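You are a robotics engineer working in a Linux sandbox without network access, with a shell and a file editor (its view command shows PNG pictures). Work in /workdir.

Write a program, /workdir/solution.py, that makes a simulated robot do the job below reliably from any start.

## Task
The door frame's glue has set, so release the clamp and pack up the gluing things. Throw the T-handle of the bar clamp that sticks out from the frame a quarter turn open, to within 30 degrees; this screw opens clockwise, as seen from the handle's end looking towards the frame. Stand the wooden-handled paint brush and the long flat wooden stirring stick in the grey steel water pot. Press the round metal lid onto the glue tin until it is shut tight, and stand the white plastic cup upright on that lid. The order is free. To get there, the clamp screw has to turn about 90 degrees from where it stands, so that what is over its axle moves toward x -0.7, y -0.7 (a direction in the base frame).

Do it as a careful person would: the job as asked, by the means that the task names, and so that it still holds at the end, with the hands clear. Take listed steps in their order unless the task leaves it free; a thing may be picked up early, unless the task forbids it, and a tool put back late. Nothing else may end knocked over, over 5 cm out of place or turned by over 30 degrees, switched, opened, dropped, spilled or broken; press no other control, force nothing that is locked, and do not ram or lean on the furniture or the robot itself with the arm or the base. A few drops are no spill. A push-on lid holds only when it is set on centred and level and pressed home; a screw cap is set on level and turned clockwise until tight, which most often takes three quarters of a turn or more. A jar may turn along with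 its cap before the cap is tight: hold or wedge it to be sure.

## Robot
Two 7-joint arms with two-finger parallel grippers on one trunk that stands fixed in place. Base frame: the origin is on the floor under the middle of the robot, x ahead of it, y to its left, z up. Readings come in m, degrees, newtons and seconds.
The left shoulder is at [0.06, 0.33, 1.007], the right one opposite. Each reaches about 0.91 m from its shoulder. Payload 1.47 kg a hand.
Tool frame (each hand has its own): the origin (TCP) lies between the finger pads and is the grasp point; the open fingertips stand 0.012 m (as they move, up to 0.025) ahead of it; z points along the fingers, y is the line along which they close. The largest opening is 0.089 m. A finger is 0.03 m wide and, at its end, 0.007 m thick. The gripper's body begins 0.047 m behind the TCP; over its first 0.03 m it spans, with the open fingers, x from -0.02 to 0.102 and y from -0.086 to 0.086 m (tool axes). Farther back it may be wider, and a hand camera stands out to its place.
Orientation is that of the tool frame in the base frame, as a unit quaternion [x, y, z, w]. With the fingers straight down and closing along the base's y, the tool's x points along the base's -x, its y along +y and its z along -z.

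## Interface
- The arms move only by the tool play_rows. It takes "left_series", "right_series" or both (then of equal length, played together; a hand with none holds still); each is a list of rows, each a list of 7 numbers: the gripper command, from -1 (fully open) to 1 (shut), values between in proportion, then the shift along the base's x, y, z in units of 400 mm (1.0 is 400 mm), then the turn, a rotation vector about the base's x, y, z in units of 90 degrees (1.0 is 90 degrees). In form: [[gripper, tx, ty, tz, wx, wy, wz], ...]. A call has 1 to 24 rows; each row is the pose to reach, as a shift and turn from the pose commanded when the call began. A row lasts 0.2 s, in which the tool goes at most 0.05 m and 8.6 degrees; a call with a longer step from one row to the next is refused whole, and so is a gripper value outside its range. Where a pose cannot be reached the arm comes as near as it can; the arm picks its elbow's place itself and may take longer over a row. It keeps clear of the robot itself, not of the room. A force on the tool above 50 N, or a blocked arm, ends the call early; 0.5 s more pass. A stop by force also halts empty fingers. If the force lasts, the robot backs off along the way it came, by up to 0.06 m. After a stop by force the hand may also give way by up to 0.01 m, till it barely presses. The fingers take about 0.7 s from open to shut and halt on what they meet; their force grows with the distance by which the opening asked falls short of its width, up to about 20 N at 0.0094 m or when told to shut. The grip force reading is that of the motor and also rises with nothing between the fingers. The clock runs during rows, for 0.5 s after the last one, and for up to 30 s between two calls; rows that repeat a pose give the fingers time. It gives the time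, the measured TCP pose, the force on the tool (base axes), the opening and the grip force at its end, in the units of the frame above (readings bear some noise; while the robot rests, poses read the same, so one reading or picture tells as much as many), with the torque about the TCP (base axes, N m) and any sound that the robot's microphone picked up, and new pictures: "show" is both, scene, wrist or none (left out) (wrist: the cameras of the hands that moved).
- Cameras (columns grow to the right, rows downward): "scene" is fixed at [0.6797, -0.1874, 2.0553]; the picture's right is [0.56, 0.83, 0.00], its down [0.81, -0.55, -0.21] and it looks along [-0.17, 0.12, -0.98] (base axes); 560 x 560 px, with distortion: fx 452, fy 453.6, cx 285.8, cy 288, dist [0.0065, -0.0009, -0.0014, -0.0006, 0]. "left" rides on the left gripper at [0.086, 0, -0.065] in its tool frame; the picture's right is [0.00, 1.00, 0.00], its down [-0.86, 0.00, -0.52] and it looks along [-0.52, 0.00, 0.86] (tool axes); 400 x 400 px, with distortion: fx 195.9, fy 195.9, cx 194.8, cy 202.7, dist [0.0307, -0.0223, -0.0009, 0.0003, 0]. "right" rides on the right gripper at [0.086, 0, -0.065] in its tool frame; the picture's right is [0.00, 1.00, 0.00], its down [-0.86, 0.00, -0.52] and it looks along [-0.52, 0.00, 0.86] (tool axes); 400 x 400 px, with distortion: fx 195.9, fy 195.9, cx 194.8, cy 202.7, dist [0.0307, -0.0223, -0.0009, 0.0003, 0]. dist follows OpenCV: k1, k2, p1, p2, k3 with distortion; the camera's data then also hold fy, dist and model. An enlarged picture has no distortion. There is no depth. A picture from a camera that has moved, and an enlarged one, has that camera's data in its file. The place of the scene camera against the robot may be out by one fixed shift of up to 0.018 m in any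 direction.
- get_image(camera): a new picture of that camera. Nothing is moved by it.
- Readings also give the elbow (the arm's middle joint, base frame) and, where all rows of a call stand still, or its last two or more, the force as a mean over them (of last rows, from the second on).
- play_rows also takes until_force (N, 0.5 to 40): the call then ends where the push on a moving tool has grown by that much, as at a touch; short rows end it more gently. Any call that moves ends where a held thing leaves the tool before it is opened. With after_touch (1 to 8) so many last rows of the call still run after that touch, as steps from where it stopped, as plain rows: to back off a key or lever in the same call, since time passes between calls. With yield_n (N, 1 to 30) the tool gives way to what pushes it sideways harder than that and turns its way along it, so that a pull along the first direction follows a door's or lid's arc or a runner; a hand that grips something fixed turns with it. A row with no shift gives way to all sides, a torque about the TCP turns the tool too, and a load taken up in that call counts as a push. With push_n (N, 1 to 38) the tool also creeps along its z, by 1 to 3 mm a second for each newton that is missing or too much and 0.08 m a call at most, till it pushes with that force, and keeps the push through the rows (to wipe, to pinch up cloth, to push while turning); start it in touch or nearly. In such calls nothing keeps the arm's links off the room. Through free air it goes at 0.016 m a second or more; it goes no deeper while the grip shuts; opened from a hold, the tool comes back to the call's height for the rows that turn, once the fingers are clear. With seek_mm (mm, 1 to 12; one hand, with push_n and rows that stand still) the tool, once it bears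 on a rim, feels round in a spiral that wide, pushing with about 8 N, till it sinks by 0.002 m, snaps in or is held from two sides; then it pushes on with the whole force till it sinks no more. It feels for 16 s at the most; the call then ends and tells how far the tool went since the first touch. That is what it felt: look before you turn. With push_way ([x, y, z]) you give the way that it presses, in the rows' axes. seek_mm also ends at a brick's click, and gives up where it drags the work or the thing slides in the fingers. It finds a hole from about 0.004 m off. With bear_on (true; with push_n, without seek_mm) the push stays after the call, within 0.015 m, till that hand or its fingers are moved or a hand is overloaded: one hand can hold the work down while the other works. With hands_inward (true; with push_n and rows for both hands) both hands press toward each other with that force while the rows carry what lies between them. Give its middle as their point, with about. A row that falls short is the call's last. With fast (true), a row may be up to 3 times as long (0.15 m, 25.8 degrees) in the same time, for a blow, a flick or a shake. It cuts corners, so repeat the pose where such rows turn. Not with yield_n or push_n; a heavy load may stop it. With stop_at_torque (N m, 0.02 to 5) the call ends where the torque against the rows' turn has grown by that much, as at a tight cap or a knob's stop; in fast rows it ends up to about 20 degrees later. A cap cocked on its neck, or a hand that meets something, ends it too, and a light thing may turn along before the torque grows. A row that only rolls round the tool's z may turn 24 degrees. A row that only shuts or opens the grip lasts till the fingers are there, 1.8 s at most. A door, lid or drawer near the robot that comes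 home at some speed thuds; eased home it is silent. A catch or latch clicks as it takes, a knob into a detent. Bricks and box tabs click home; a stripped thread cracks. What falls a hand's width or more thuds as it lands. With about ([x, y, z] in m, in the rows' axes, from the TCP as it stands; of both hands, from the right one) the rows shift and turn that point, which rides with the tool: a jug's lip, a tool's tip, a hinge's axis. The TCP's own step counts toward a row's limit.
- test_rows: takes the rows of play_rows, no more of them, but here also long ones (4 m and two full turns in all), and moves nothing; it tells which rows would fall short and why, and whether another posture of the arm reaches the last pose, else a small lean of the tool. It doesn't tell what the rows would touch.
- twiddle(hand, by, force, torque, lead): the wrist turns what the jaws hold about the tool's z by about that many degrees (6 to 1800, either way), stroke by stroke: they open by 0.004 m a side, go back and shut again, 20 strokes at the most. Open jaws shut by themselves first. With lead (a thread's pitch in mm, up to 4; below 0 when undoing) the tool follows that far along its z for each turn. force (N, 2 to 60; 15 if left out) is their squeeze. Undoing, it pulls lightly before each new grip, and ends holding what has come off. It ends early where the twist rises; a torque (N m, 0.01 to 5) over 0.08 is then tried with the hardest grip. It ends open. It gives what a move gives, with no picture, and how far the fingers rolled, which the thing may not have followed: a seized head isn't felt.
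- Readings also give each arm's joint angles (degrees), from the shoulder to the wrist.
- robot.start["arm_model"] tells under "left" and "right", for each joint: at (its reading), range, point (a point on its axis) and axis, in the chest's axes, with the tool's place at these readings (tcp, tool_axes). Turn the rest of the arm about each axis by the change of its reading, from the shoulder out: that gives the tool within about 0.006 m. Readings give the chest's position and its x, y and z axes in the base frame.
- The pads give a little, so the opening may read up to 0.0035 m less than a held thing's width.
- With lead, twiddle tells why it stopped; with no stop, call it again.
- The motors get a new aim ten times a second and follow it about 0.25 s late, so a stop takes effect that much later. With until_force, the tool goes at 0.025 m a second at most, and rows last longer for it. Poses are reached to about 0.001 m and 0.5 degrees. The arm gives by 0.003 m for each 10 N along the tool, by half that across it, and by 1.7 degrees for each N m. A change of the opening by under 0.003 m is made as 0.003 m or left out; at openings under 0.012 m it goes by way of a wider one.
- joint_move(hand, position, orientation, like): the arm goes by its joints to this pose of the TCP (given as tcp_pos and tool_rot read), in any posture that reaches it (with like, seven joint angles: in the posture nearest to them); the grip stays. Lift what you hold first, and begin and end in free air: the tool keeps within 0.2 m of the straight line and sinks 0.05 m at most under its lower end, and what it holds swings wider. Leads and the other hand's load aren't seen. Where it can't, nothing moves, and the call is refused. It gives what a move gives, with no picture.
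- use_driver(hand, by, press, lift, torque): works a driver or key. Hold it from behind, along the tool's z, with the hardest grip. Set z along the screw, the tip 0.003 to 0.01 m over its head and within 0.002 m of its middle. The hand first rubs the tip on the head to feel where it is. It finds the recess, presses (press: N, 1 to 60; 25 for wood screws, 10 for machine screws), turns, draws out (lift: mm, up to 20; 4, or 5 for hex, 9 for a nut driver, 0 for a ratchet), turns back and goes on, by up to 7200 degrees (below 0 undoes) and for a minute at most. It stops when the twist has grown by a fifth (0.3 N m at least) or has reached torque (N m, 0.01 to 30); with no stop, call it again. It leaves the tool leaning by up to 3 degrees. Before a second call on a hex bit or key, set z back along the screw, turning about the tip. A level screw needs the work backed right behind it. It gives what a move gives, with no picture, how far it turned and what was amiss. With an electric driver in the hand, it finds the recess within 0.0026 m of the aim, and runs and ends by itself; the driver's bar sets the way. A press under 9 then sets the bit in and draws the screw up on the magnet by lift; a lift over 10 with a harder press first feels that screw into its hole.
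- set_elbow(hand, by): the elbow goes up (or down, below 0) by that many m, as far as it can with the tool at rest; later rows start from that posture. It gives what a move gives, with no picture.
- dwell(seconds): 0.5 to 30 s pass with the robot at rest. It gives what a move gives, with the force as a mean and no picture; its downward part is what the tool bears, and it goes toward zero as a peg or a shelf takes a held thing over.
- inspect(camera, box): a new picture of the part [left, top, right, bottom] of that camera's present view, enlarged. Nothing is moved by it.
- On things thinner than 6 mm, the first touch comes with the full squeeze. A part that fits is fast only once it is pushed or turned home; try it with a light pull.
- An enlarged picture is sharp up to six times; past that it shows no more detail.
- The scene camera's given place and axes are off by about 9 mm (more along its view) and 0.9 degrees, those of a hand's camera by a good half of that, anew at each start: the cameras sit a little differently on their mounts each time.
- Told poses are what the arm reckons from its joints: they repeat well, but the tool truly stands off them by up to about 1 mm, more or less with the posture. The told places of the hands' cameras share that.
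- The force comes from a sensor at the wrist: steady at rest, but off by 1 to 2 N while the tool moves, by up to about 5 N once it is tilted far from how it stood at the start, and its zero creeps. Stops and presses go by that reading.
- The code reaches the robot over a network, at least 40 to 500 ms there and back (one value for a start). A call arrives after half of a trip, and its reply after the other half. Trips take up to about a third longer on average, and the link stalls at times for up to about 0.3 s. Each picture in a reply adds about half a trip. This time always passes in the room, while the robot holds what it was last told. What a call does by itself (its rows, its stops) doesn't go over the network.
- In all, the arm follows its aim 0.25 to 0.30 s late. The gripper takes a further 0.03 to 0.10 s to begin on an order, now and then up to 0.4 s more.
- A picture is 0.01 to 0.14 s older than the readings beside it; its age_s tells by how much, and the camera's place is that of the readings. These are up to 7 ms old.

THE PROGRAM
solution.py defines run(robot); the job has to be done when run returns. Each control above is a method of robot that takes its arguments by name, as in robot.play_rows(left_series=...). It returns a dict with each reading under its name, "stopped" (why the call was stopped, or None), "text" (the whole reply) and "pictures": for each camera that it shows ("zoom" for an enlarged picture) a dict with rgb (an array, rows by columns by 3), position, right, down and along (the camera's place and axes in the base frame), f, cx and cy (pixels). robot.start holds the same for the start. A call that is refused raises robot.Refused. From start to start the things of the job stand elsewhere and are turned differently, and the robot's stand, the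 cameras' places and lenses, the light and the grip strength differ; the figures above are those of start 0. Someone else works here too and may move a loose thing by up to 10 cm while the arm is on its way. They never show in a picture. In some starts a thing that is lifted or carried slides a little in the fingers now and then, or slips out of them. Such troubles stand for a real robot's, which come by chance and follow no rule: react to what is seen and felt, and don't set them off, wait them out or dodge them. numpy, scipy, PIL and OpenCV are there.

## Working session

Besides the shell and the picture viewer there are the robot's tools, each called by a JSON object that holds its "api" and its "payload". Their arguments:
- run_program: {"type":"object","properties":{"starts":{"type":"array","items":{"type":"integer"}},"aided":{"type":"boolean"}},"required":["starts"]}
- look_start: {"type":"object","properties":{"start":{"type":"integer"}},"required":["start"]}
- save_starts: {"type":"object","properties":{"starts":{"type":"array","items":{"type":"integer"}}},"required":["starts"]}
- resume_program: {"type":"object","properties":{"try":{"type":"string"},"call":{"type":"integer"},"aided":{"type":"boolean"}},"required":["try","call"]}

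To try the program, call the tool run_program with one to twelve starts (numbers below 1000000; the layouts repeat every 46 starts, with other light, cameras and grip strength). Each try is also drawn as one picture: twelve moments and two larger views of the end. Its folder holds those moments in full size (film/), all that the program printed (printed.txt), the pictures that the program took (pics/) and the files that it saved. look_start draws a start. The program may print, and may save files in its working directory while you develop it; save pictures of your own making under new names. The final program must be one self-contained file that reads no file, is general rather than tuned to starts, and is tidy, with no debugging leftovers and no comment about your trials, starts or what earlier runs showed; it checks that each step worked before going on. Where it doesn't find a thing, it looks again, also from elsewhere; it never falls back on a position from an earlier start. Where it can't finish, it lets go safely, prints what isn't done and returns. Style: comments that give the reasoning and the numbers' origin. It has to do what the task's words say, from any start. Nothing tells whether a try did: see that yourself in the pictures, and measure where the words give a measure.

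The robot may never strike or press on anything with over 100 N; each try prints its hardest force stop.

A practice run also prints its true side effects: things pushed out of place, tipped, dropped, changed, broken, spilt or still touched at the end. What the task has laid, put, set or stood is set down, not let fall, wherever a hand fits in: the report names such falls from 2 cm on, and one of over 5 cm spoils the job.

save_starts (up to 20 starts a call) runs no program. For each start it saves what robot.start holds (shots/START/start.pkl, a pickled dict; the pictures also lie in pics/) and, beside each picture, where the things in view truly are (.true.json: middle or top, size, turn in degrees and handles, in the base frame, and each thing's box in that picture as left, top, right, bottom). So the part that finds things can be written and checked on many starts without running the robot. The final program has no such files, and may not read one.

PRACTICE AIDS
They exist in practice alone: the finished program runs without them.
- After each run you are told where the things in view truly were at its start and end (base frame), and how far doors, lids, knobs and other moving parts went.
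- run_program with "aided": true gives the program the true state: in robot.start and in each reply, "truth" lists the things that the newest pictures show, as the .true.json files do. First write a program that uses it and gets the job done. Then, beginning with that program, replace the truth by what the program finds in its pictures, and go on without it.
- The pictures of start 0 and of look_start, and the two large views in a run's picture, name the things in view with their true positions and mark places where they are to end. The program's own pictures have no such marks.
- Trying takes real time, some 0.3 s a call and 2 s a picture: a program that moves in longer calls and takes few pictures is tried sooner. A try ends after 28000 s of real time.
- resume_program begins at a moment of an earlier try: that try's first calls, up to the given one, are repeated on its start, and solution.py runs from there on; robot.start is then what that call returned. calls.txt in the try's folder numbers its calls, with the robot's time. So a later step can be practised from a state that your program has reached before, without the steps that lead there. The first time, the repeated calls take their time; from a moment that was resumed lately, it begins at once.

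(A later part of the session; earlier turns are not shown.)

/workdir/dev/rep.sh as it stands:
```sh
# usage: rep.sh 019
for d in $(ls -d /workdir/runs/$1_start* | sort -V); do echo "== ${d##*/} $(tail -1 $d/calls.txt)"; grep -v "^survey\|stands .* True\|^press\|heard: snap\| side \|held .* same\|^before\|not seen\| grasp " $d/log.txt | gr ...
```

{"api": "run_program", "payload": {"starts": [93,94,95,102,103,105,106,107,109,110,111,113], "aided": true}}

```text
start 93: the program ran to its end; ended at 356 s after 277 calls; force stops 0; side effects: none; picture: runs/020_start93/film.png
truly, at the start (base frame, m): clamp screw middle [0.53, 0.286, 0.824], turned to -0.0 degrees (shut -5400.0, open 1980.0); paint brush middle [0.751, -0.521, 0.808], turned -58.0 degrees; brush water pot middle [0.492, -0.481, 0.847], turned 39.0 degrees; glue tin middle [0.573, -0.248, 0.869], turned 45.0 degrees; stirring stick middle [0.811, -0.353, 0.804], turned 135.0 degrees; glue cup middle [0.807, -0.195, 0.838], turned 103.0 degrees; tin lid middle [0.7, -0.12, 0.847], turned 45.0 degrees; tape measure middle [0.389, -0.431, 0.833], turned 85.0 degrees
truly, at the end (base frame, m): clamp screw middle [0.531, 0.286, 0.824], turned to 90.1 degrees (shut -5400.0, open 1980.0); paint brush middle [0.509, -0.467, 0.908], turned -141.0 degrees; brush water pot middle [0.493, -0.48, 0.847], turned 39.0 degrees; glue tin middle [0.573, -0.248, 0.869], turned 45.0 degrees; stirring stick middle [0.481, -0.442, 0.943], turned 86.0 degrees; glue cup middle [0.574, -0.247, 0.98], turned -163.0 degrees; tin lid middle [0.573, -0.248, 0.938], turned 45.0 degrees
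truly, parts that move: clamp screw turns from -5400 (shut) to 1980 (open) degrees: -0 at the start, -0 to 90.1 on the way, 90.1 at the end; clamp jaw slides from -60 (shut) to 22 (open) mm: -0 at the start, -0 to 1 on the way, 1 at the end
cup: it slipped out of the fingers

start 94: the program ran to its end; ended at 373 s after 263 calls; force stops 0; side effects: none; picture: runs/020_start94/film.png
truly, at the start (base frame, m): clamp screw middle [0.627, -0.172, 0.824], turned to -0.0 degrees (shut -5400.0, open 1980.0); paint brush middle [0.171, -0.775, 0.808], turned -26.0 degrees; brush water pot middle [0.12, -0.543, 0.847], turned -24.0 degrees; glue tin middle [0.284, -0.523, 0.869], turned -36.0 degrees; stirring stick middle [0.37, -0.8, 0.804], turned 90.0 degrees; glue cup middle [0.499, -0.873, 0.838], turned 10.0 degrees; tin lid middle [0.46, -0.58, 0.847], turned 0.0 degrees
truly, at the end (base frame, m): clamp screw middle [0.627, -0.173, 0.824], turned to 91.9 degrees (shut -5400.0, open 1980.0); paint brush middle [0.106, -0.527, 0.908], turned -49.0 degrees; brush water pot middle [0.12, -0.543, 0.847], turned -24.0 degrees; glue tin middle [0.284, -0.523, 0.869], turned -36.0 degrees; stirring stick middle [0.082, -0.555, 0.943], turned 177.0 degrees; glue cup middle [0.285, -0.522, 0.98], turned 11.0 degrees; tin lid middle [0.284, -0.523, 0.938], turned -20.0 degrees; tape measure middle [0.02, -0.58, 0.833], turned 40.0 degrees; cotton rag middle [-0.198, -0.638, 0.801], its own corners [[-0.297, -0.773, 0.801], [-0.063, -0.729, 0.801], [-0.103, -0.511, 0.801], [-0.336, -0.555, 0.801]], 100% lying open; red pencil middle [-0.033, -0.787, 0.803], turned 70.0 degrees
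truly, parts that move: clamp screw turns from -5400 (shut) to 1980 (open) degrees: -0 at the start, -0 to 91.9 on the way, 91.9 at the end; clamp jaw slides from -60 (shut) to 22 (open) mm: -0 at the start, -0 to 1 on the way, 1 at the end

start 95: the program ran to its end; ended at 316 s after 281 calls; force stops 0; side effects: none; picture: runs/020_start95/film.png
truly, at the start (base frame, m): clamp screw middle [0.627, -0.172, 0.824], turned to -0.0 degrees (shut -5400.0, open 1980.0); paint brush middle [0.201, -0.83, 0.808], turned -4.0 degrees; brush water pot middle [0.107, -0.605, 0.847], turned -179.0 degrees; glue tin middle [0.296, -0.54, 0.869], turned 32.0 degrees; stirring stick middle [0.37, -0.8, 0.804], turned 90.0 degrees; glue cup middle [0.494, -0.724, 0.838], turned -114.0 degrees; tin lid middle [0.46, -0.58, 0.847], turned 0.0 degrees
truly, at the end (base frame, m): clamp screw middle [0.627, -0.173, 0.824], turned to 88.5 degrees (shut -5400.0, open 1980.0); paint brush middle [0.087, -0.599, 0.909], turned -16.0 degrees; brush water pot middle [0.106, -0.605, 0.847], turned -179.0 degrees; glue tin middle [0.296, -0.541, 0.869], turned 32.0 degrees; stirring stick middle [0.089, -0.596, 0.948], turned -23.0 degrees; glue cup middle [0.298, -0.542, 0.98], turned -114.0 degrees; tin lid middle [0.296, -0.541, 0.938], turned -19.0 degrees; tape measure middle [0.02, -0.58, 0.833], turned 40.0 degrees; cotton rag middle [-0.198, -0.638, 0.801], its own corners [[-0.297, -0.773, 0.801], [-0.063, -0.729, 0.801], [-0.103, -0.511, 0.801], [-0.336, -0.555, 0.801]], 100% lying open; red pencil middle [-0.033, -0.787, 0.803], turned 70.0 degrees
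truly, parts that move: clamp screw turns from -5400 (shut) to 1980 (open) degrees: -0 at the start, -0 to 88.5 on the way, 88.5 at the end; clamp jaw slides from -60 (shut) to 22 (open) mm: -0 at the start, -0 to 1 on the way, 1 at the end

start 102: the program ran to its end; ended at 412 s after 322 calls; force stops 0; side effects: none; picture: runs/020_start102/film.png
truly, at the start (base frame, m): clamp screw middle [0.577, -0.122, 0.824], turned to -0.0 degrees (shut -5400.0, open 1980.0); paint brush middle [0.098, -0.779, 0.808], turned -167.0 degrees; brush water pot middle [0.162, -0.605, 0.847], turned 149.0 degrees; glue tin middle [0.195, -0.474, 0.869], turned -90.0 degrees; stirring stick middle [0.289, -0.967, 0.804], turned -16.0 degrees; glue cup middle [0.313, -0.809, 0.838], turned 122.0 degrees; tin lid middle [0.41, -0.53, 0.847], turned 0.0 degrees; clamp jaw middle [0.576, -0.383, 0.784], slid to -0.0 (shut -0.06, open 0.022)
truly, at the end (base frame, m): clamp screw middle [0.577, -0.123, 0.824], turned to 89.3 degrees (shut -5400.0, open 1980.0); paint brush middle [0.181, -0.598, 0.908], turned -160.0 degrees; brush water pot middle [0.161, -0.605, 0.847], turned 149.0 degrees; glue tin middle [0.195, -0.474, 0.869], turned -90.0 degrees; stirring stick middle [0.182, -0.599, 0.948], turned -160.0 degrees; glue cup middle [0.196, -0.475, 0.98], turned 122.0 degrees; tin lid middle [0.195, -0.474, 0.938], turned -40.0 degrees; tape measure middle [-0.03, -0.53, 0.833], turned 40.0 degrees; red pencil middle [-0.083, -0.737, 0.803], turned 70.0 degrees; cotton rag middle [-0.248, -0.588, 0.801], its own corners [[-0.347, -0.723, 0.801], [-0.113, -0.679, 0.801], [-0.153, -0.461, 0.801], [-0.386, -0.505, 0.801]], 100% lying open
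truly, parts that move: clamp screw turns from -5400 (shut) to 1980 (open) degrees: -0 at the start, -0 to 89.3 on the way, 89.3 at the end; clamp jaw slides from -60 (shut) to 22 (open) mm: -0 at the start, -0 to 1 on the way, 1 at the end

start 103: the program ran to its end; ended at 307 s after 271 calls; force stops 0; side effects: none; picture: runs/020_start103/film.png
truly, at the start (base frame, m): clamp screw middle [0.495, 0.251, 0.824], turned to -0.0 degrees (shut -5400.0, open 1980.0); paint brush middle [0.634, -0.493, 0.808], turned 96.0 degrees; brush water pot middle [0.423, -0.395, 0.847], turned 71.0 degrees; glue tin middle [0.529, -0.323, 0.869], turned -142.0 degrees; stirring stick middle [0.791, -0.422, 0.804], turned -32.0 degrees; glue cup middle [0.884, -0.348, 0.838], turned 57.0 degrees; tin lid middle [0.665, -0.156, 0.847], turned 45.0 degrees; tape measure middle [0.354, -0.467, 0.833], turned 85.0 degrees
truly, at the end (base frame, m): clamp screw middle [0.496, 0.25, 0.824], turned to 88.9 degrees (shut -5400.0, open 1980.0); paint brush middle [0.411, -0.376, 0.908], turned -57.0 degrees; brush water pot middle [0.423, -0.394, 0.847], turned 71.0 degrees; glue tin middle [0.529, -0.322, 0.869], turned -142.0 degrees; stirring stick middle [0.448, -0.361, 0.94], turned -110.0 degrees; glue cup middle [0.53, -0.322, 0.98], turned 57.0 degrees; tin lid middle [0.529, -0.322, 0.938], turned 41.0 degrees
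truly, parts that move: clamp screw turns from -5400 (shut) to 1980 (open) degrees: -0 at the start, -0 to 88.9 on the way, 88.9 at the end; clamp jaw slides from -60 (shut) to 22 (open) mm: -0 at the start, -0 to 1 on the way, 1 at the end

start 105: the program ran to its end; ended at 400 s after 358 calls; force stops 0; side effects: none; picture: runs/020_start105/film.png
truly, at the start (base frame, m): clamp screw middle [0.627, -0.172, 0.824], turned to -0.0 degrees (shut -5400.0, open 1980.0); paint brush middle [0.045, -0.806, 0.808], turned 92.0 degrees; brush water pot middle [0.149, -0.512, 0.847], turned -107.0 degrees; glue tin middle [0.202, -0.65, 0.869], turned -10.0 degrees; stirring stick middle [0.335, -0.917, 0.804], turned -133.0 degrees; glue cup middle [0.48, -0.721, 0.838], turned -24.0 degrees; tin lid middle [0.46, -0.58, 0.847], turned 0.0 degrees
truly, at the end (base frame, m): clamp screw middle [0.627, -0.173, 0.824], turned to 89.4 degrees (shut -5400.0, open 1980.0); paint brush middle [0.045, -0.806, 0.808], turned 92.0 degrees; brush water pot middle [0.149, -0.512, 0.847], turned -107.0 degrees; glue tin middle [0.202, -0.65, 0.869], turned -10.0 degrees; stirring stick middle [0.154, -0.555, 0.936], turned 100.0 degrees; glue cup middle [0.202, -0.651, 0.98], turned -24.0 degrees; tin lid middle [0.202, -0.65, 0.938], turned -39.0 degrees; tape measure middle [0.02, -0.58, 0.833], turned 40.0 degrees; cotton rag middle [-0.198, -0.638, 0.801], its own corners [[-0.297, -0.773, 0.801], [-0.063, -0.729, 0.801], [-0.103, -0.511, 0.801], [-0.336, -0.555, 0.801]], 100% lying open; red pencil middle [-0.033, -0.787, 0.803], turned 70.0 degrees
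truly, parts that move: clamp screw turns from -5400 (shut) to 1980 (open) degrees: -0 at the start, -0 to 89.4 on the way, 89.4 at the end; clamp jaw slides from -60 (shut) to 22 (open) mm: -0 at the start, -0 to 1 on the way, 1 at the end
brush: the brush is not where it was
brush: the brush is not where it was
brush: the brush is not where it was
brush: the brush is not where it was
brush: no way to stand the brush in the pot
brush: no way to stand the brush in the pot
brush: no way to stand the brush in the pot
brush: no way to stand the brush in the pot
Not done: stand the brush in the pot.

start 106: the program ran to its end; ended at 321 s after 294 calls; force stops 0; side effects: none; picture: runs/020_start106/film.png
truly, at the start (base frame, m): clamp screw middle [0.53, 0.357, 0.824], turned to -0.0 degrees (shut -5400.0, open 1980.0); paint brush middle [0.636, -0.334, 0.808], turned 57.0 degrees; brush water pot middle [0.484, -0.323, 0.847], turned 41.0 degrees; glue tin middle [0.573, -0.177, 0.869], turned 45.0 degrees; stirring stick middle [0.809, -0.306, 0.804], turned -147.0 degrees; glue cup middle [0.812, -0.148, 0.838], turned -140.0 degrees; tin lid middle [0.7, -0.05, 0.847], turned 45.0 degrees; tape measure middle [0.389, -0.361, 0.833], turned 85.0 degrees
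truly, at the end (base frame, m): clamp screw middle [0.531, 0.356, 0.824], turned to 88.8 degrees (shut -5400.0, open 1980.0); paint brush middle [0.483, -0.302, 0.908], turned -88.0 degrees; brush water pot middle [0.484, -0.323, 0.847], turned 40.0 degrees; glue tin middle [0.573, -0.177, 0.869], turned 45.0 degrees; stirring stick middle [0.447, -0.308, 0.943], turned 139.0 degrees; glue cup middle [0.573, -0.177, 0.98], turned -140.0 degrees; tin lid middle [0.573, -0.177, 0.938], turned 46.0 degrees
truly, parts that move: clamp screw turns from -5400 (shut) to 1980 (open) degrees: -0 at the start, -0 to 88.8 on the way, 88.8 at the end; clamp jaw slides from -60 (shut) to 22 (open) mm: -0 at the start, -0 to 1 on the way, 1 at the end

start 107: the program ran to its end; ended at 441 s after 380 calls; force stops 0; side effects: none; picture: runs/020_start107/film.png
truly, at the start (base frame, m): clamp screw middle [0.353, 0.039, 0.824], turned to -0.0 degrees (shut -5400.0, open 1980.0); paint brush middle [0.486, -0.673, 0.808], turned 70.0 degrees; brush water pot middle [0.264, -0.588, 0.847], turned 8.0 degrees; glue tin middle [0.403, -0.475, 0.869], turned 50.0 degrees; stirring stick middle [0.742, -0.712, 0.804], turned -91.0 degrees; glue cup middle [0.639, -0.471, 0.838], turned -175.0 degrees; tin lid middle [0.523, -0.368, 0.847], turned 45.0 degrees; clamp jaw middle [0.537, -0.146, 0.784], slid to -0.0 (shut -0.06, open 0.022)
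truly, at the end (base frame, m): clamp screw middle [0.354, 0.038, 0.824], turned to 88.0 degrees (shut -5400.0, open 1980.0); paint brush middle [0.242, -0.591, 0.908], turned 9.0 degrees; brush water pot middle [0.263, -0.588, 0.847], turned 9.0 degrees; glue tin middle [0.403, -0.475, 0.869], turned 50.0 degrees; stirring stick middle [0.371, -0.547, 0.81], turned -28.0 degrees; glue cup middle [0.403, -0.475, 0.98], turned -174.0 degrees; tin lid middle [0.403, -0.475, 0.938], turned 4.0 degrees; tape measure middle [0.212, -0.679, 0.833], turned 85.0 degrees
truly, parts that move: clamp screw turns from -5400 (shut) to 1980 (open) degrees: -0 at the start, -0 to 88 on the way, 88 at the end; clamp jaw slides from -60 (shut) to 22 (open) mm: -0 at the start, -0 to 1 on the way, 1 at the end
cup: the tin has been moved
cup: the tin has been moved
stick: no way within reach
stick: no way within reach
stick: no way within reach
stick: no way within reach
stick: no way within reach
stick: no way within reach
stick: no way within reach
Not done: stand the stick in the pot.

start 109: the program ran to its end; ended at 376 s after 338 calls; force stops 0; side effects: glue cup tipped; glue cup was let fall 3 cm into its place; picture: runs/020_start109/film.png
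truly, at the start (base frame, m): clamp screw middle [0.495, 0.322, 0.824], turned to -0.0 degrees (shut -5400.0, open 1980.0); paint brush middle [0.573, -0.361, 0.808], turned 135.0 degrees; brush water pot middle [0.507, -0.412, 0.847], turned -141.0 degrees; glue tin middle [0.542, -0.163, 0.869], turned 155.0 degrees; stirring stick middle [0.809, -0.488, 0.804], turned 170.0 degrees; glue cup middle [0.887, -0.315, 0.838], turned 127.0 degrees; tin lid middle [0.665, -0.085, 0.847], turned 45.0 degrees; tape measure middle [0.354, -0.396, 0.833], turned 85.0 degrees
truly, at the end (base frame, m): clamp screw middle [0.496, 0.321, 0.824], turned to 90.3 degrees (shut -5400.0, open 1980.0); paint brush middle [0.511, -0.431, 0.909], turned 103.0 degrees; brush water pot middle [0.507, -0.412, 0.847], turned -141.0 degrees; glue tin middle [0.542, -0.162, 0.869], turned 155.0 degrees; stirring stick middle [0.547, -0.416, 0.944], turned -26.0 degrees; glue cup middle [0.97, -0.328, 0.834], turned 91.0 degrees; tin lid middle [0.542, -0.162, 0.938], turned 45.0 degrees; wooden mallet middle [0.587, -0.799, 0.83], turned 120.0 degrees; red pencil middle [0.463, -0.58, 0.803], turned 115.0 degrees; iron bench dog middle [0.707, -0.919, 0.837], turned 45.0 degrees
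truly, parts that move: clamp screw turns from -5400 (shut) to 1980 (open) degrees: -0 at the start, -0 to 90.3 on the way, 90.3 at the end; clamp jaw slides from -60 (shut) to 22 (open) mm: -0 at the start, -0 to 1 on the way, 1 at the end
cup: it slipped out of the fingers
Not done: stand the cup on the lid.

start 110: the program ran to its end; ended at 373 s after 297 calls; force stops 0; side effects: none; picture: runs/020_start110/film.png
truly, at the start (base frame, m): clamp screw middle [0.627, -0.122, 0.824], turned to -0.0 degrees (shut -5400.0, open 1980.0); paint brush middle [0.093, -0.714, 0.808], turned -55.0 degrees; brush water pot middle [0.149, -0.484, 0.847], turned 107.0 degrees; glue tin middle [0.28, -0.53, 0.869], turned 0.0 degrees; stirring stick middle [0.302, -0.945, 0.804], turned 171.0 degrees; glue cup middle [0.452, -0.814, 0.838], turned -22.0 degrees; tin lid middle [0.46, -0.53, 0.847], turned 0.0 degrees
truly, at the end (base frame, m): clamp screw middle [0.627, -0.123, 0.824], turned to 89.0 degrees (shut -5400.0, open 1980.0); paint brush middle [0.152, -0.463, 0.908], turned -99.0 degrees; brush water pot middle [0.149, -0.483, 0.847], turned 107.0 degrees; glue tin middle [0.28, -0.53, 0.869], turned 0.0 degrees; stirring stick middle [0.115, -0.462, 0.943], turned 128.0 degrees; glue cup middle [0.281, -0.53, 0.98], turned -22.0 degrees; tin lid middle [0.28, -0.53, 0.938], turned -18.0 degrees; tape measure middle [0.02, -0.53, 0.833], turned 40.0 degrees; red pencil middle [-0.033, -0.737, 0.803], turned 70.0 degrees; cotton rag middle [-0.198, -0.588, 0.801], its own corners [[-0.297, -0.723, 0.801], [-0.063, -0.679, 0.801], [-0.103, -0.461, 0.801], [-0.336, -0.505, 0.801]], 100% lying open
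truly, parts that move: clamp screw turns from -5400 (shut) to 1980 (open) degrees: -0 at the start, -0 to 89 on the way, 89 at the end; clamp jaw slides from -60 (shut) to 22 (open) mm: -0 at the start, -0 to 1 on the way, 1 at the end
stick: right arm: stopped in row 5 (right hand): the held thing left the tool; the commanded pose is now the m
stick: right arm: stopped in row 5 (right hand): the held thing left the tool; the commanded pose is now the m

start 111: the program ran to its end; ended at 417 s after 283 calls; force stops 0; side effects: none; picture: runs/020_start111/film.png
truly, at the start (base frame, m): clamp screw middle [0.495, 0.322, 0.824], turned to -0.0 degrees (shut -5400.0, open 1980.0); paint brush middle [0.682, -0.556, 0.808], turned -152.0 degrees; brush water pot middle [0.514, -0.472, 0.847], turned 157.0 degrees; glue tin middle [0.455, -0.221, 0.869], turned 117.0 degrees; stirring stick middle [0.774, -0.333, 0.804], turned 121.0 degrees; glue cup middle [0.909, -0.299, 0.838], turned -174.0 degrees; tin lid middle [0.665, -0.085, 0.847], turned 45.0 degrees; tape measure middle [0.354, -0.396, 0.833], turned 85.0 degrees
truly, at the end (base frame, m): clamp screw middle [0.496, 0.321, 0.824], turned to 89.5 degrees (shut -5400.0, open 1980.0); paint brush middle [0.491, -0.44, 0.908], turned -88.0 degrees; brush water pot middle [0.491, -0.461, 0.847], turned 145.0 degrees; glue tin middle [0.455, -0.221, 0.869], turned 117.0 degrees; stirring stick middle [0.491, -0.441, 0.949], turned 90.0 degrees; glue cup middle [0.455, -0.221, 0.98], turned -179.0 degrees; tin lid middle [0.455, -0.221, 0.938], turned 46.0 degrees
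truly, parts that move: clamp screw turns from -5400 (shut) to 1980 (open) degrees: -0 at the start, -0 to 89.5 on the way, 89.5 at the end; clamp jaw slides from -60 (shut) to 22 (open) mm: -0 at the start, -0 to 1 on the way, 1 at the end

start 113: the program ran to its end; ended at 319 s after 266 calls; force stops 0; side effects: none; picture: runs/020_start113/film.png
truly, at the start (base frame, m): clamp screw middle [0.495, 0.322, 0.824], turned to -0.0 degrees (shut -5400.0, open 1980.0); paint brush middle [0.6, -0.424, 0.808], turned -126.0 degrees; brush water pot middle [0.442, -0.275, 0.847], turned 48.0 degrees; glue tin middle [0.577, -0.221, 0.869], turned -131.0 degrees; stirring stick middle [0.798, -0.377, 0.804], turned -149.0 degrees; glue cup middle [0.749, -0.207, 0.838], turned 84.0 degrees; tin lid middle [0.665, -0.085, 0.847], turned 45.0 degrees; tape measure middle [0.354, -0.396, 0.833], turned 85.0 degrees
truly, at the end (base frame, m): clamp screw middle [0.496, 0.321, 0.824], turned to 91.3 degrees (shut -5400.0, open 1980.0); paint brush middle [0.43, -0.258, 0.908], turned -55.0 degrees; brush water pot middle [0.442, -0.275, 0.847], turned 49.0 degrees; glue tin middle [0.577, -0.221, 0.869], turned -131.0 degrees; stirring stick middle [0.443, -0.25, 0.948], turned 104.0 degrees; glue cup middle [0.578, -0.221, 0.98], turned 84.0 degrees; tin lid middle [0.577, -0.221, 0.938], turned 44.0 degrees
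truly, parts that move: clamp screw turns from -5400 (shut) to 1980 (open) degrees: -0 at the start, -0 to 91.3 on the way, 91.3 at the end; clamp jaw slides from -60 (shut) to 22 (open) mm: -0 at the start, -0 to 1 on the way, 1 at the end
```

```bash
cd /workdir; ls; ls runs | tail -30; wc -l src/*.py; bash dev/rep.sh 020 200 | head -150
```

```text
dev
pics
runs
shots
solution.py
src
src_v1
src_v2
start0
viz
017_start22
017_start34
017_start5
017_start7
018_start0
018_start7
019_start50
019_start51
019_start52
019_start54
019_start55
019_start58
019_start62
019_start66
019_start68
019_start82
019_start86
019_start88
020_start102
020_start103
020_start105
020_start106
020_start107
020_start109
020_start110
020_start111
020_start113
020_start93
020_start94
020_start95
  145 src/a_head.py
  209 src/b_plan.py
  123 src/c_arm.py
  254 src/d1_see.py
  231 src/d2_eyes.py
  698 src/e_job.py
 1660 total
== 020_start93 277 355.5 s inspect
    bar -4.0 [np.float64(0.8), np.float64(0.73)] right true -0.0
    bar 86.0 [np.float64(0.63), np.float64(0.57)] right true 90.1
stroke lid (0, 20, 15) [-0.05  0.08  0.  ] 0.0012 0.7
stroke lid (0, 140, 0) [ 0.04 -0.03  0.  ] 0.0015 0.3
cup: it slipped out of the fingers
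  #161(160) MOVED glue cup [ 0.807 -0.194  0.868] -> [ 0.822 -0.214  0.838] rel [-0.018  0.     0.025] -> [-0.023  0.02   0.059] tilt 0 yaw -164.0 w 0.0888
high -0.001980837205640351
    held stick changed prior [ 0.7806 -0.3516  0.9142] new [ 0.7834 -0.3547  0.9122] true [0.781, -0.352, 0.914] w 0.0192
high -0.004709317536759183
== 020_start94 261 372.8 s inspect
    bar 8.0 [np.float64(0.84), np.float64(0.73)] right true -0.0
    bar 92.0 [np.float64(0.65), np.float64(0.77)] right true 91.9
stroke lid (0, 320, 0) [0.02 0.09 0.  ] 0.0012 0.3
stroke lid (0, 100, 0) [-0.01 -0.04  0.  ] 0.0015 0.3
high -0.0025045104143304187
  #234 joint_move REFUSED it found no way there; nothing moved
  #237 joint_move REFUSED it found no way there; nothing moved
high -0.0001383963828507362
== 020_start95 281 315.5 s inspect
    bar 2.0 [np.float64(0.66), np.float64(0.7)] right true -0.0
    bar 86.0 [np.float64(0.61), np.float64(0.62)] right true 88.5
stroke lid (0, 320, 0) [0.02 0.09 0.  ] 0.0012 0.3
stroke lid (0, 320, 0) [-0.   -0.01  0.  ] 0.0012 0.0
stroke lid (0, 100, 0) [-0.01 -0.04  0.  ] 0.0015 0.3
  #159 play_rows ['stopped in row 7 (right hand): the held thing left the tool; the commanded pose is now the measured one']
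  #175(174) MOVED glue cup [ 0.494 -0.724  0.838] -> [ 0.488 -0.817  0.838] rel [-0.016  0.     0.156] -> [-0.048  0.085  0.074] tilt 0 yaw -114.0 w 0.0888
  #216(215) MOVED paint brush [ 0.193 -0.8    0.919] -> [ 0.305 -0.744  1.083] rel [ 0.046 -0.     0.049] -> [ 0.042 -0.001  0.054] tilt 23 yaw 0.0 w 0.0288
    held brush changed prior [ 0.1622 -0.6269  1.0555] new [ 0.1559 -0.624   1.0554] true [0.155, -0.623, 1.058] w 0.0288
high -0.0036212199210170493
high -0.00041292298104256275
== 020_start102 322 412.0 s inspect
    bar 2.0 [np.float64(0.84), np.float64(0.75)] right true -0.0
    bar 86.0 [np.float64(0.66), np.float64(0.68)] right true 89.3
stroke lid (0, 320, 0) [0.02 0.09 0.  ] 0.0012 0.2
stroke lid (0, 320, 0) [-0.   -0.01  0.  ] 0.0012 0.0
stroke lid (0, 100, 15) [-0.03 -0.03  0.  ] 0.0015 0.7
high -0.0017539399890870166
    stands brush False 0.09
    held stick changed prior [ 0.2794 -0.9397  0.9126] new [ 0.2906 -0.9428  0.9131] true [0.28, -0.939, 0.912] w 0.0205
  #301(300) MOVED stirring stick [ 0.28  -0.939  0.912] -> [ 0.159 -0.843  0.997] rel [ 0.051 -0.001  0.06 ] -> [ 0.048 -0.     0.063] tilt 58 yaw -62.0 w 0.0205
    held stick changed prior [ 0.0884 -0.6326  1.0965] new [ 0.0944 -0.631   1.0951] true [0.092, -0.631, 1.11] w 0.0205
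high -0.015769014662861958
  #312(311) MOVED paint brush [ 0.162 -0.603  0.914] -> [ 0.18  -0.598  0.911] rel [0.072 0.003 0.101] -> [ 0.07  -0.     0.107] tilt 75 yaw -159.0 w 0.0205
    #68 right stick err -25.4 -0.8 0.0 az -0.2 s 0.76 WRONG
== 020_start103 271 306.5 s inspect
    bar 2.0 [np.float64(0.75), np.float64(0.68)] right true -0.0
    bar 86.0 [np.float64(0.72), np.float64(0.55)] right true 88.9
stroke lid (0, 20, 0) [-0.05  0.08  0.  ] 0.0012 0.4
stroke lid (0, 140, 0) [ 0.03 -0.03  0.  ] 0.0015 0.3
high 0.00011157843051101679
  #250(249) MOVED stirring stick [ 0.762 -0.418  0.913] -> [ 0.702 -0.526  1.053] rel [ 0.065 -0.001  0.023] -> [ 0.065 -0.     0.026] tilt 11 yaw -50.0 w 0.0203
    held stick changed prior [ 0.4467 -0.469   1.0961] new [ 0.4448 -0.4635  1.0984] true [0.447, -0.466, 1.101] w 0.0203
high -0.004101942647323442
    #163 scene stick err -9.1 -0.3 0.0 az -179.9 s 0.76 WRONG
== 020_start105 358 400.0 s inspect
    bar 2.0 [np.float64(0.86), np.float64(0.75)] right true -0.0
    bar 86.0 [np.float64(0.7), np.float64(0.73)] right true 89.4
stroke lid (0, 340, 0) [0.02 0.09 0.  ] 0.0012 0.1
stroke lid (0, 80, 0) [-0.03 -0.04  0.  ] 0.0015 0.3
  #153 play_rows ['stopped in row 6 (right hand): the held thing left the tool; the commanded pose is now the measured one']
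drag brush 3.6 [(np.float64(2.9), array([0.04, 0.02, 0.  ]))]
brush: the brush is not where it was
drag brush 3.6 [(np.float64(2.9), array([0.04, 0.02, 0.  ]))]
brush: the brush is not where it was
drag brush 3.6 [(np.float64(2.9), array([0.04, 0.02, 0.  ]))]
brush: the brush is not where it was
drag brush 3.6 [(np.float64(2.9), array([0.04, 0.02, 0.  ]))]
brush: the brush is not where it was
    held stick changed prior [ 0.3368 -0.8745  0.914 ] new [ 0.3308 -0.8809  0.9147] true [0.321, -0.89, 0.914] w 0.0209
high 0.012306592246930315
brush: no way to stand the brush in the pot
brush: no way to stand the brush in the pot
brush: no way to stand the brush in the pot
brush: no way to stand the brush in the pot
Not done: stand the brush in the pot.
    #92 right stick err -22.0 1.1 0.0 az -0.1 s 0.83 WRONG
    #170 right stick err -20.9 1.0 0.0 az -0.1 s 0.83 WRONG
    #201 right stick err -22.2 1.0 0.0 az -0.1 s 0.84 WRONG
    #225 right stick err -23.0 0.9 0.0 az -0.0 s 0.83 WRONG
    #249 right stick err -21.2 1.5 0.0 az -0.1 s 0.85 WRONG
== 020_start106 293 321.1 s inspect
    bar 2.0 [np.float64(0.86), np.float64(0.7)] right true -0.0
    bar 80.0 [np.float64(0.78), np.float64(0.65)] right true 88.8
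stroke lid (0, 20, 15) [-0.05  0.08  0.  ] 0.0012 0.3
stroke lid (0, 20, 15) [ 0.01 -0.01  0.  ] 0.0012 0.3
stroke lid (0, 340, 0) [ 0.03 -0.02  0.  ] 0.0015 0.3
high -0.002677671828556605
  #271 joint_move REFUSED it found no way there; nothing moved
high -0.0009321928314940386
== 020_start107 380 440.6 s inspect
    bar 2.0 [np.float64(0.82), np.float64(0.72)] right true -0.0
    bar 86.0 [np.float64(0.65), np.float64(0.72)] right true 88.0
stroke lid (0, 320, 0) [-0.05  0.08  0.  ] 0.0012 0.3
stroke lid (0, 120, 0) [ 0.01 -0.04  0.  ] 0.0015 0.3
cup: the tin has been moved
cup: the tin has been moved
high -0.0016488607308614567
    held stick changed prior [ 0.7151 -0.6661  0.9126] new [ 0.7153 -0.6656  0.911 ] true [0.716, -0.698, 0.912] w 0.0207
  #312(311) MOVED stirring stick [ 0.345 -0.588  1.064] -> [ 0.288 -0.588  1.035] rel [ 0.078 -0.001  0.076] -> [ 0.079 -0.     0.072] tilt 84 yaw -2.0 w 0.0207
  #313(312) MOVED stirring stick [ 0.288 -0.588  1.035] -> [ 0.295 -0.588  0.95 ] rel [ 0.079 -0.     0.072] -> [ 0.082 -0.     0.066] tilt 81 yaw -3.0 w 0.0203
high 0.024198360417430065
  #319(318) MOVED stirring stick [ 0.295 -0.588  0.95 ] -> [ 0.285 -0.589  0.954] rel [ 0.082 -0.     0.066] -> [ 0.084 -0.     0.063] tilt 73 yaw -2.0 w 0.0203
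    stands stick False 0.48
drag stick 9.0 [(np.float64(4.1), array([-0. , -0.1,  0. ]))]
stick: no way within reach
drag stick 9.0 [(np.float64(4.1), array([-0. , -0.1,  0. ]))]
stick: no way within reach
drag stick 9.0 [(np.float64(4.1), array([-0. , -0.1,  0. ]))]
stick: no way within reach
drag stick 9.0 [(np.float64(4.1), array([-0. , -0.1,  0. ]))]
stick: no way within reach
drag stick 9.0 [(np.float64(4.1), array([-0. , -0.1,  0. ]))]
stick: no way within reach
drag stick 9.0 [(np.float64(4.1), array([-0. , -0.1,  0. ]))]
stick: no way within reach
drag stick 9.0 [(np.float64(4.1), array([-0. , -0.1,  0. ]))]
stick: no way within reach
Not done: stand the stick in the pot.
    #89 scene stick err -33.5 -2.8 0.0 az 179.3 s 0.74 WRONG
    #162 scene stick err -34.0 -2.8 0.0 az 179.2 s 0.77 WRONG
    #176 scene lid err -2.2 -19.9 0.0 az 0.0 s 0.56 WRONG
    #192 scene stick err -32.0 -2.9 0.0 az 179.2 s 0.77 WRONG
    #205 scene lid err -2.2 -19.8 0.0 az 0.0 s 0.55 WRONG
== 020_start109 338 376.2 s inspect
    bar 2.0 [np.float64(0.77), np.float64(0.64)] right true -0.0
    bar 92.0 [np.float64(0.66), np.float64(0.42)] right true 90.3
stroke lid (0, 20, 0) [-0.05  0.08  0.  ] 0.0012 0.8
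stroke lid (0, 160, 0) [ 0.03 -0.03  0.  ] 0.0015 0.3
  #149 play_rows ['stopped in row 7 (right hand): the held thing left the tool; the commanded pose is now the measured one']
cup: it slipped out of the fingers
  #174(173) MOVED glue cup [ 0.888 -0.314  0.867] -> [ 0.97  -0.328  0.834] rel [-0.018  0.001  0.026] -> [0.03  0.015 0.101] tilt 83 yaw 91.0 w 0.0887
high -0.002592789126502959
  #269(268) MOVED stirring stick [ 0.809 -0.488  0.804] -> [ 0.771 -0.528  0.804] rel [0.137 0.    0.133] -> [0.076 0.047 0.06 ] tilt 0 yaw 169.0 w 0.042
high -0.0019611812852369237
Not done: stand the cup on the lid.
    #270 right stick err 82.0 -2.1 0.0 az -0.0 s 0.76 WRONG
== 020_start110 296 373.0 s inspect
    bar 2.0 [np.float64(0.85), np.float64(0.68)] right true -0.0
    bar 86.0 [np.float64(0.66), np.float64(0.64)] right true 89.0
stroke lid (0, 340, 0) [0.02 0.09 0.  ] 0.0012 0.3
stroke lid (0, 100, 0) [-0.02 -0.05  0.  ] 0.0015 0.3
  #192(191) MOVED paint brush [ 0.094 -0.714  0.808] -> [ 0.093 -0.712  0.845] rel [ 0.031 -0.     0.043] -> [ 0.028 -0.     0.044] tilt 3 yaw -55.0 w 0.0247
    held brush changed prior [ 0.0913 -0.6848  0.9178] new [ 0.0909 -0.6829  0.914 ] true [0.09, -0.683, 0.915] w 0.0247
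  #195 joint_move REFUSED it found no way there; nothing moved
high -0.0027808841153702524
  #231 play_rows ['stopped in row 5 (right hand): the held thing left the tool; the commanded pose is now the measured one']
  #231(230) MOVED stirring stick [ 0.302 -0.945  0.844] -> [ 0.298 -0.931  0.804] rel [0.05 0.   0.06] -> [0.004 0.012 0.158] tilt 0 yaw 170.0 w 0.0
stick: right arm: stopped in row 5 (right hand): the held thing left the tool; the commanded pose is now the measured one
  #252 play_rows ['stopped in row 5 (right hand): the held thing left the tool; the commanded pose is now the measured one']
```

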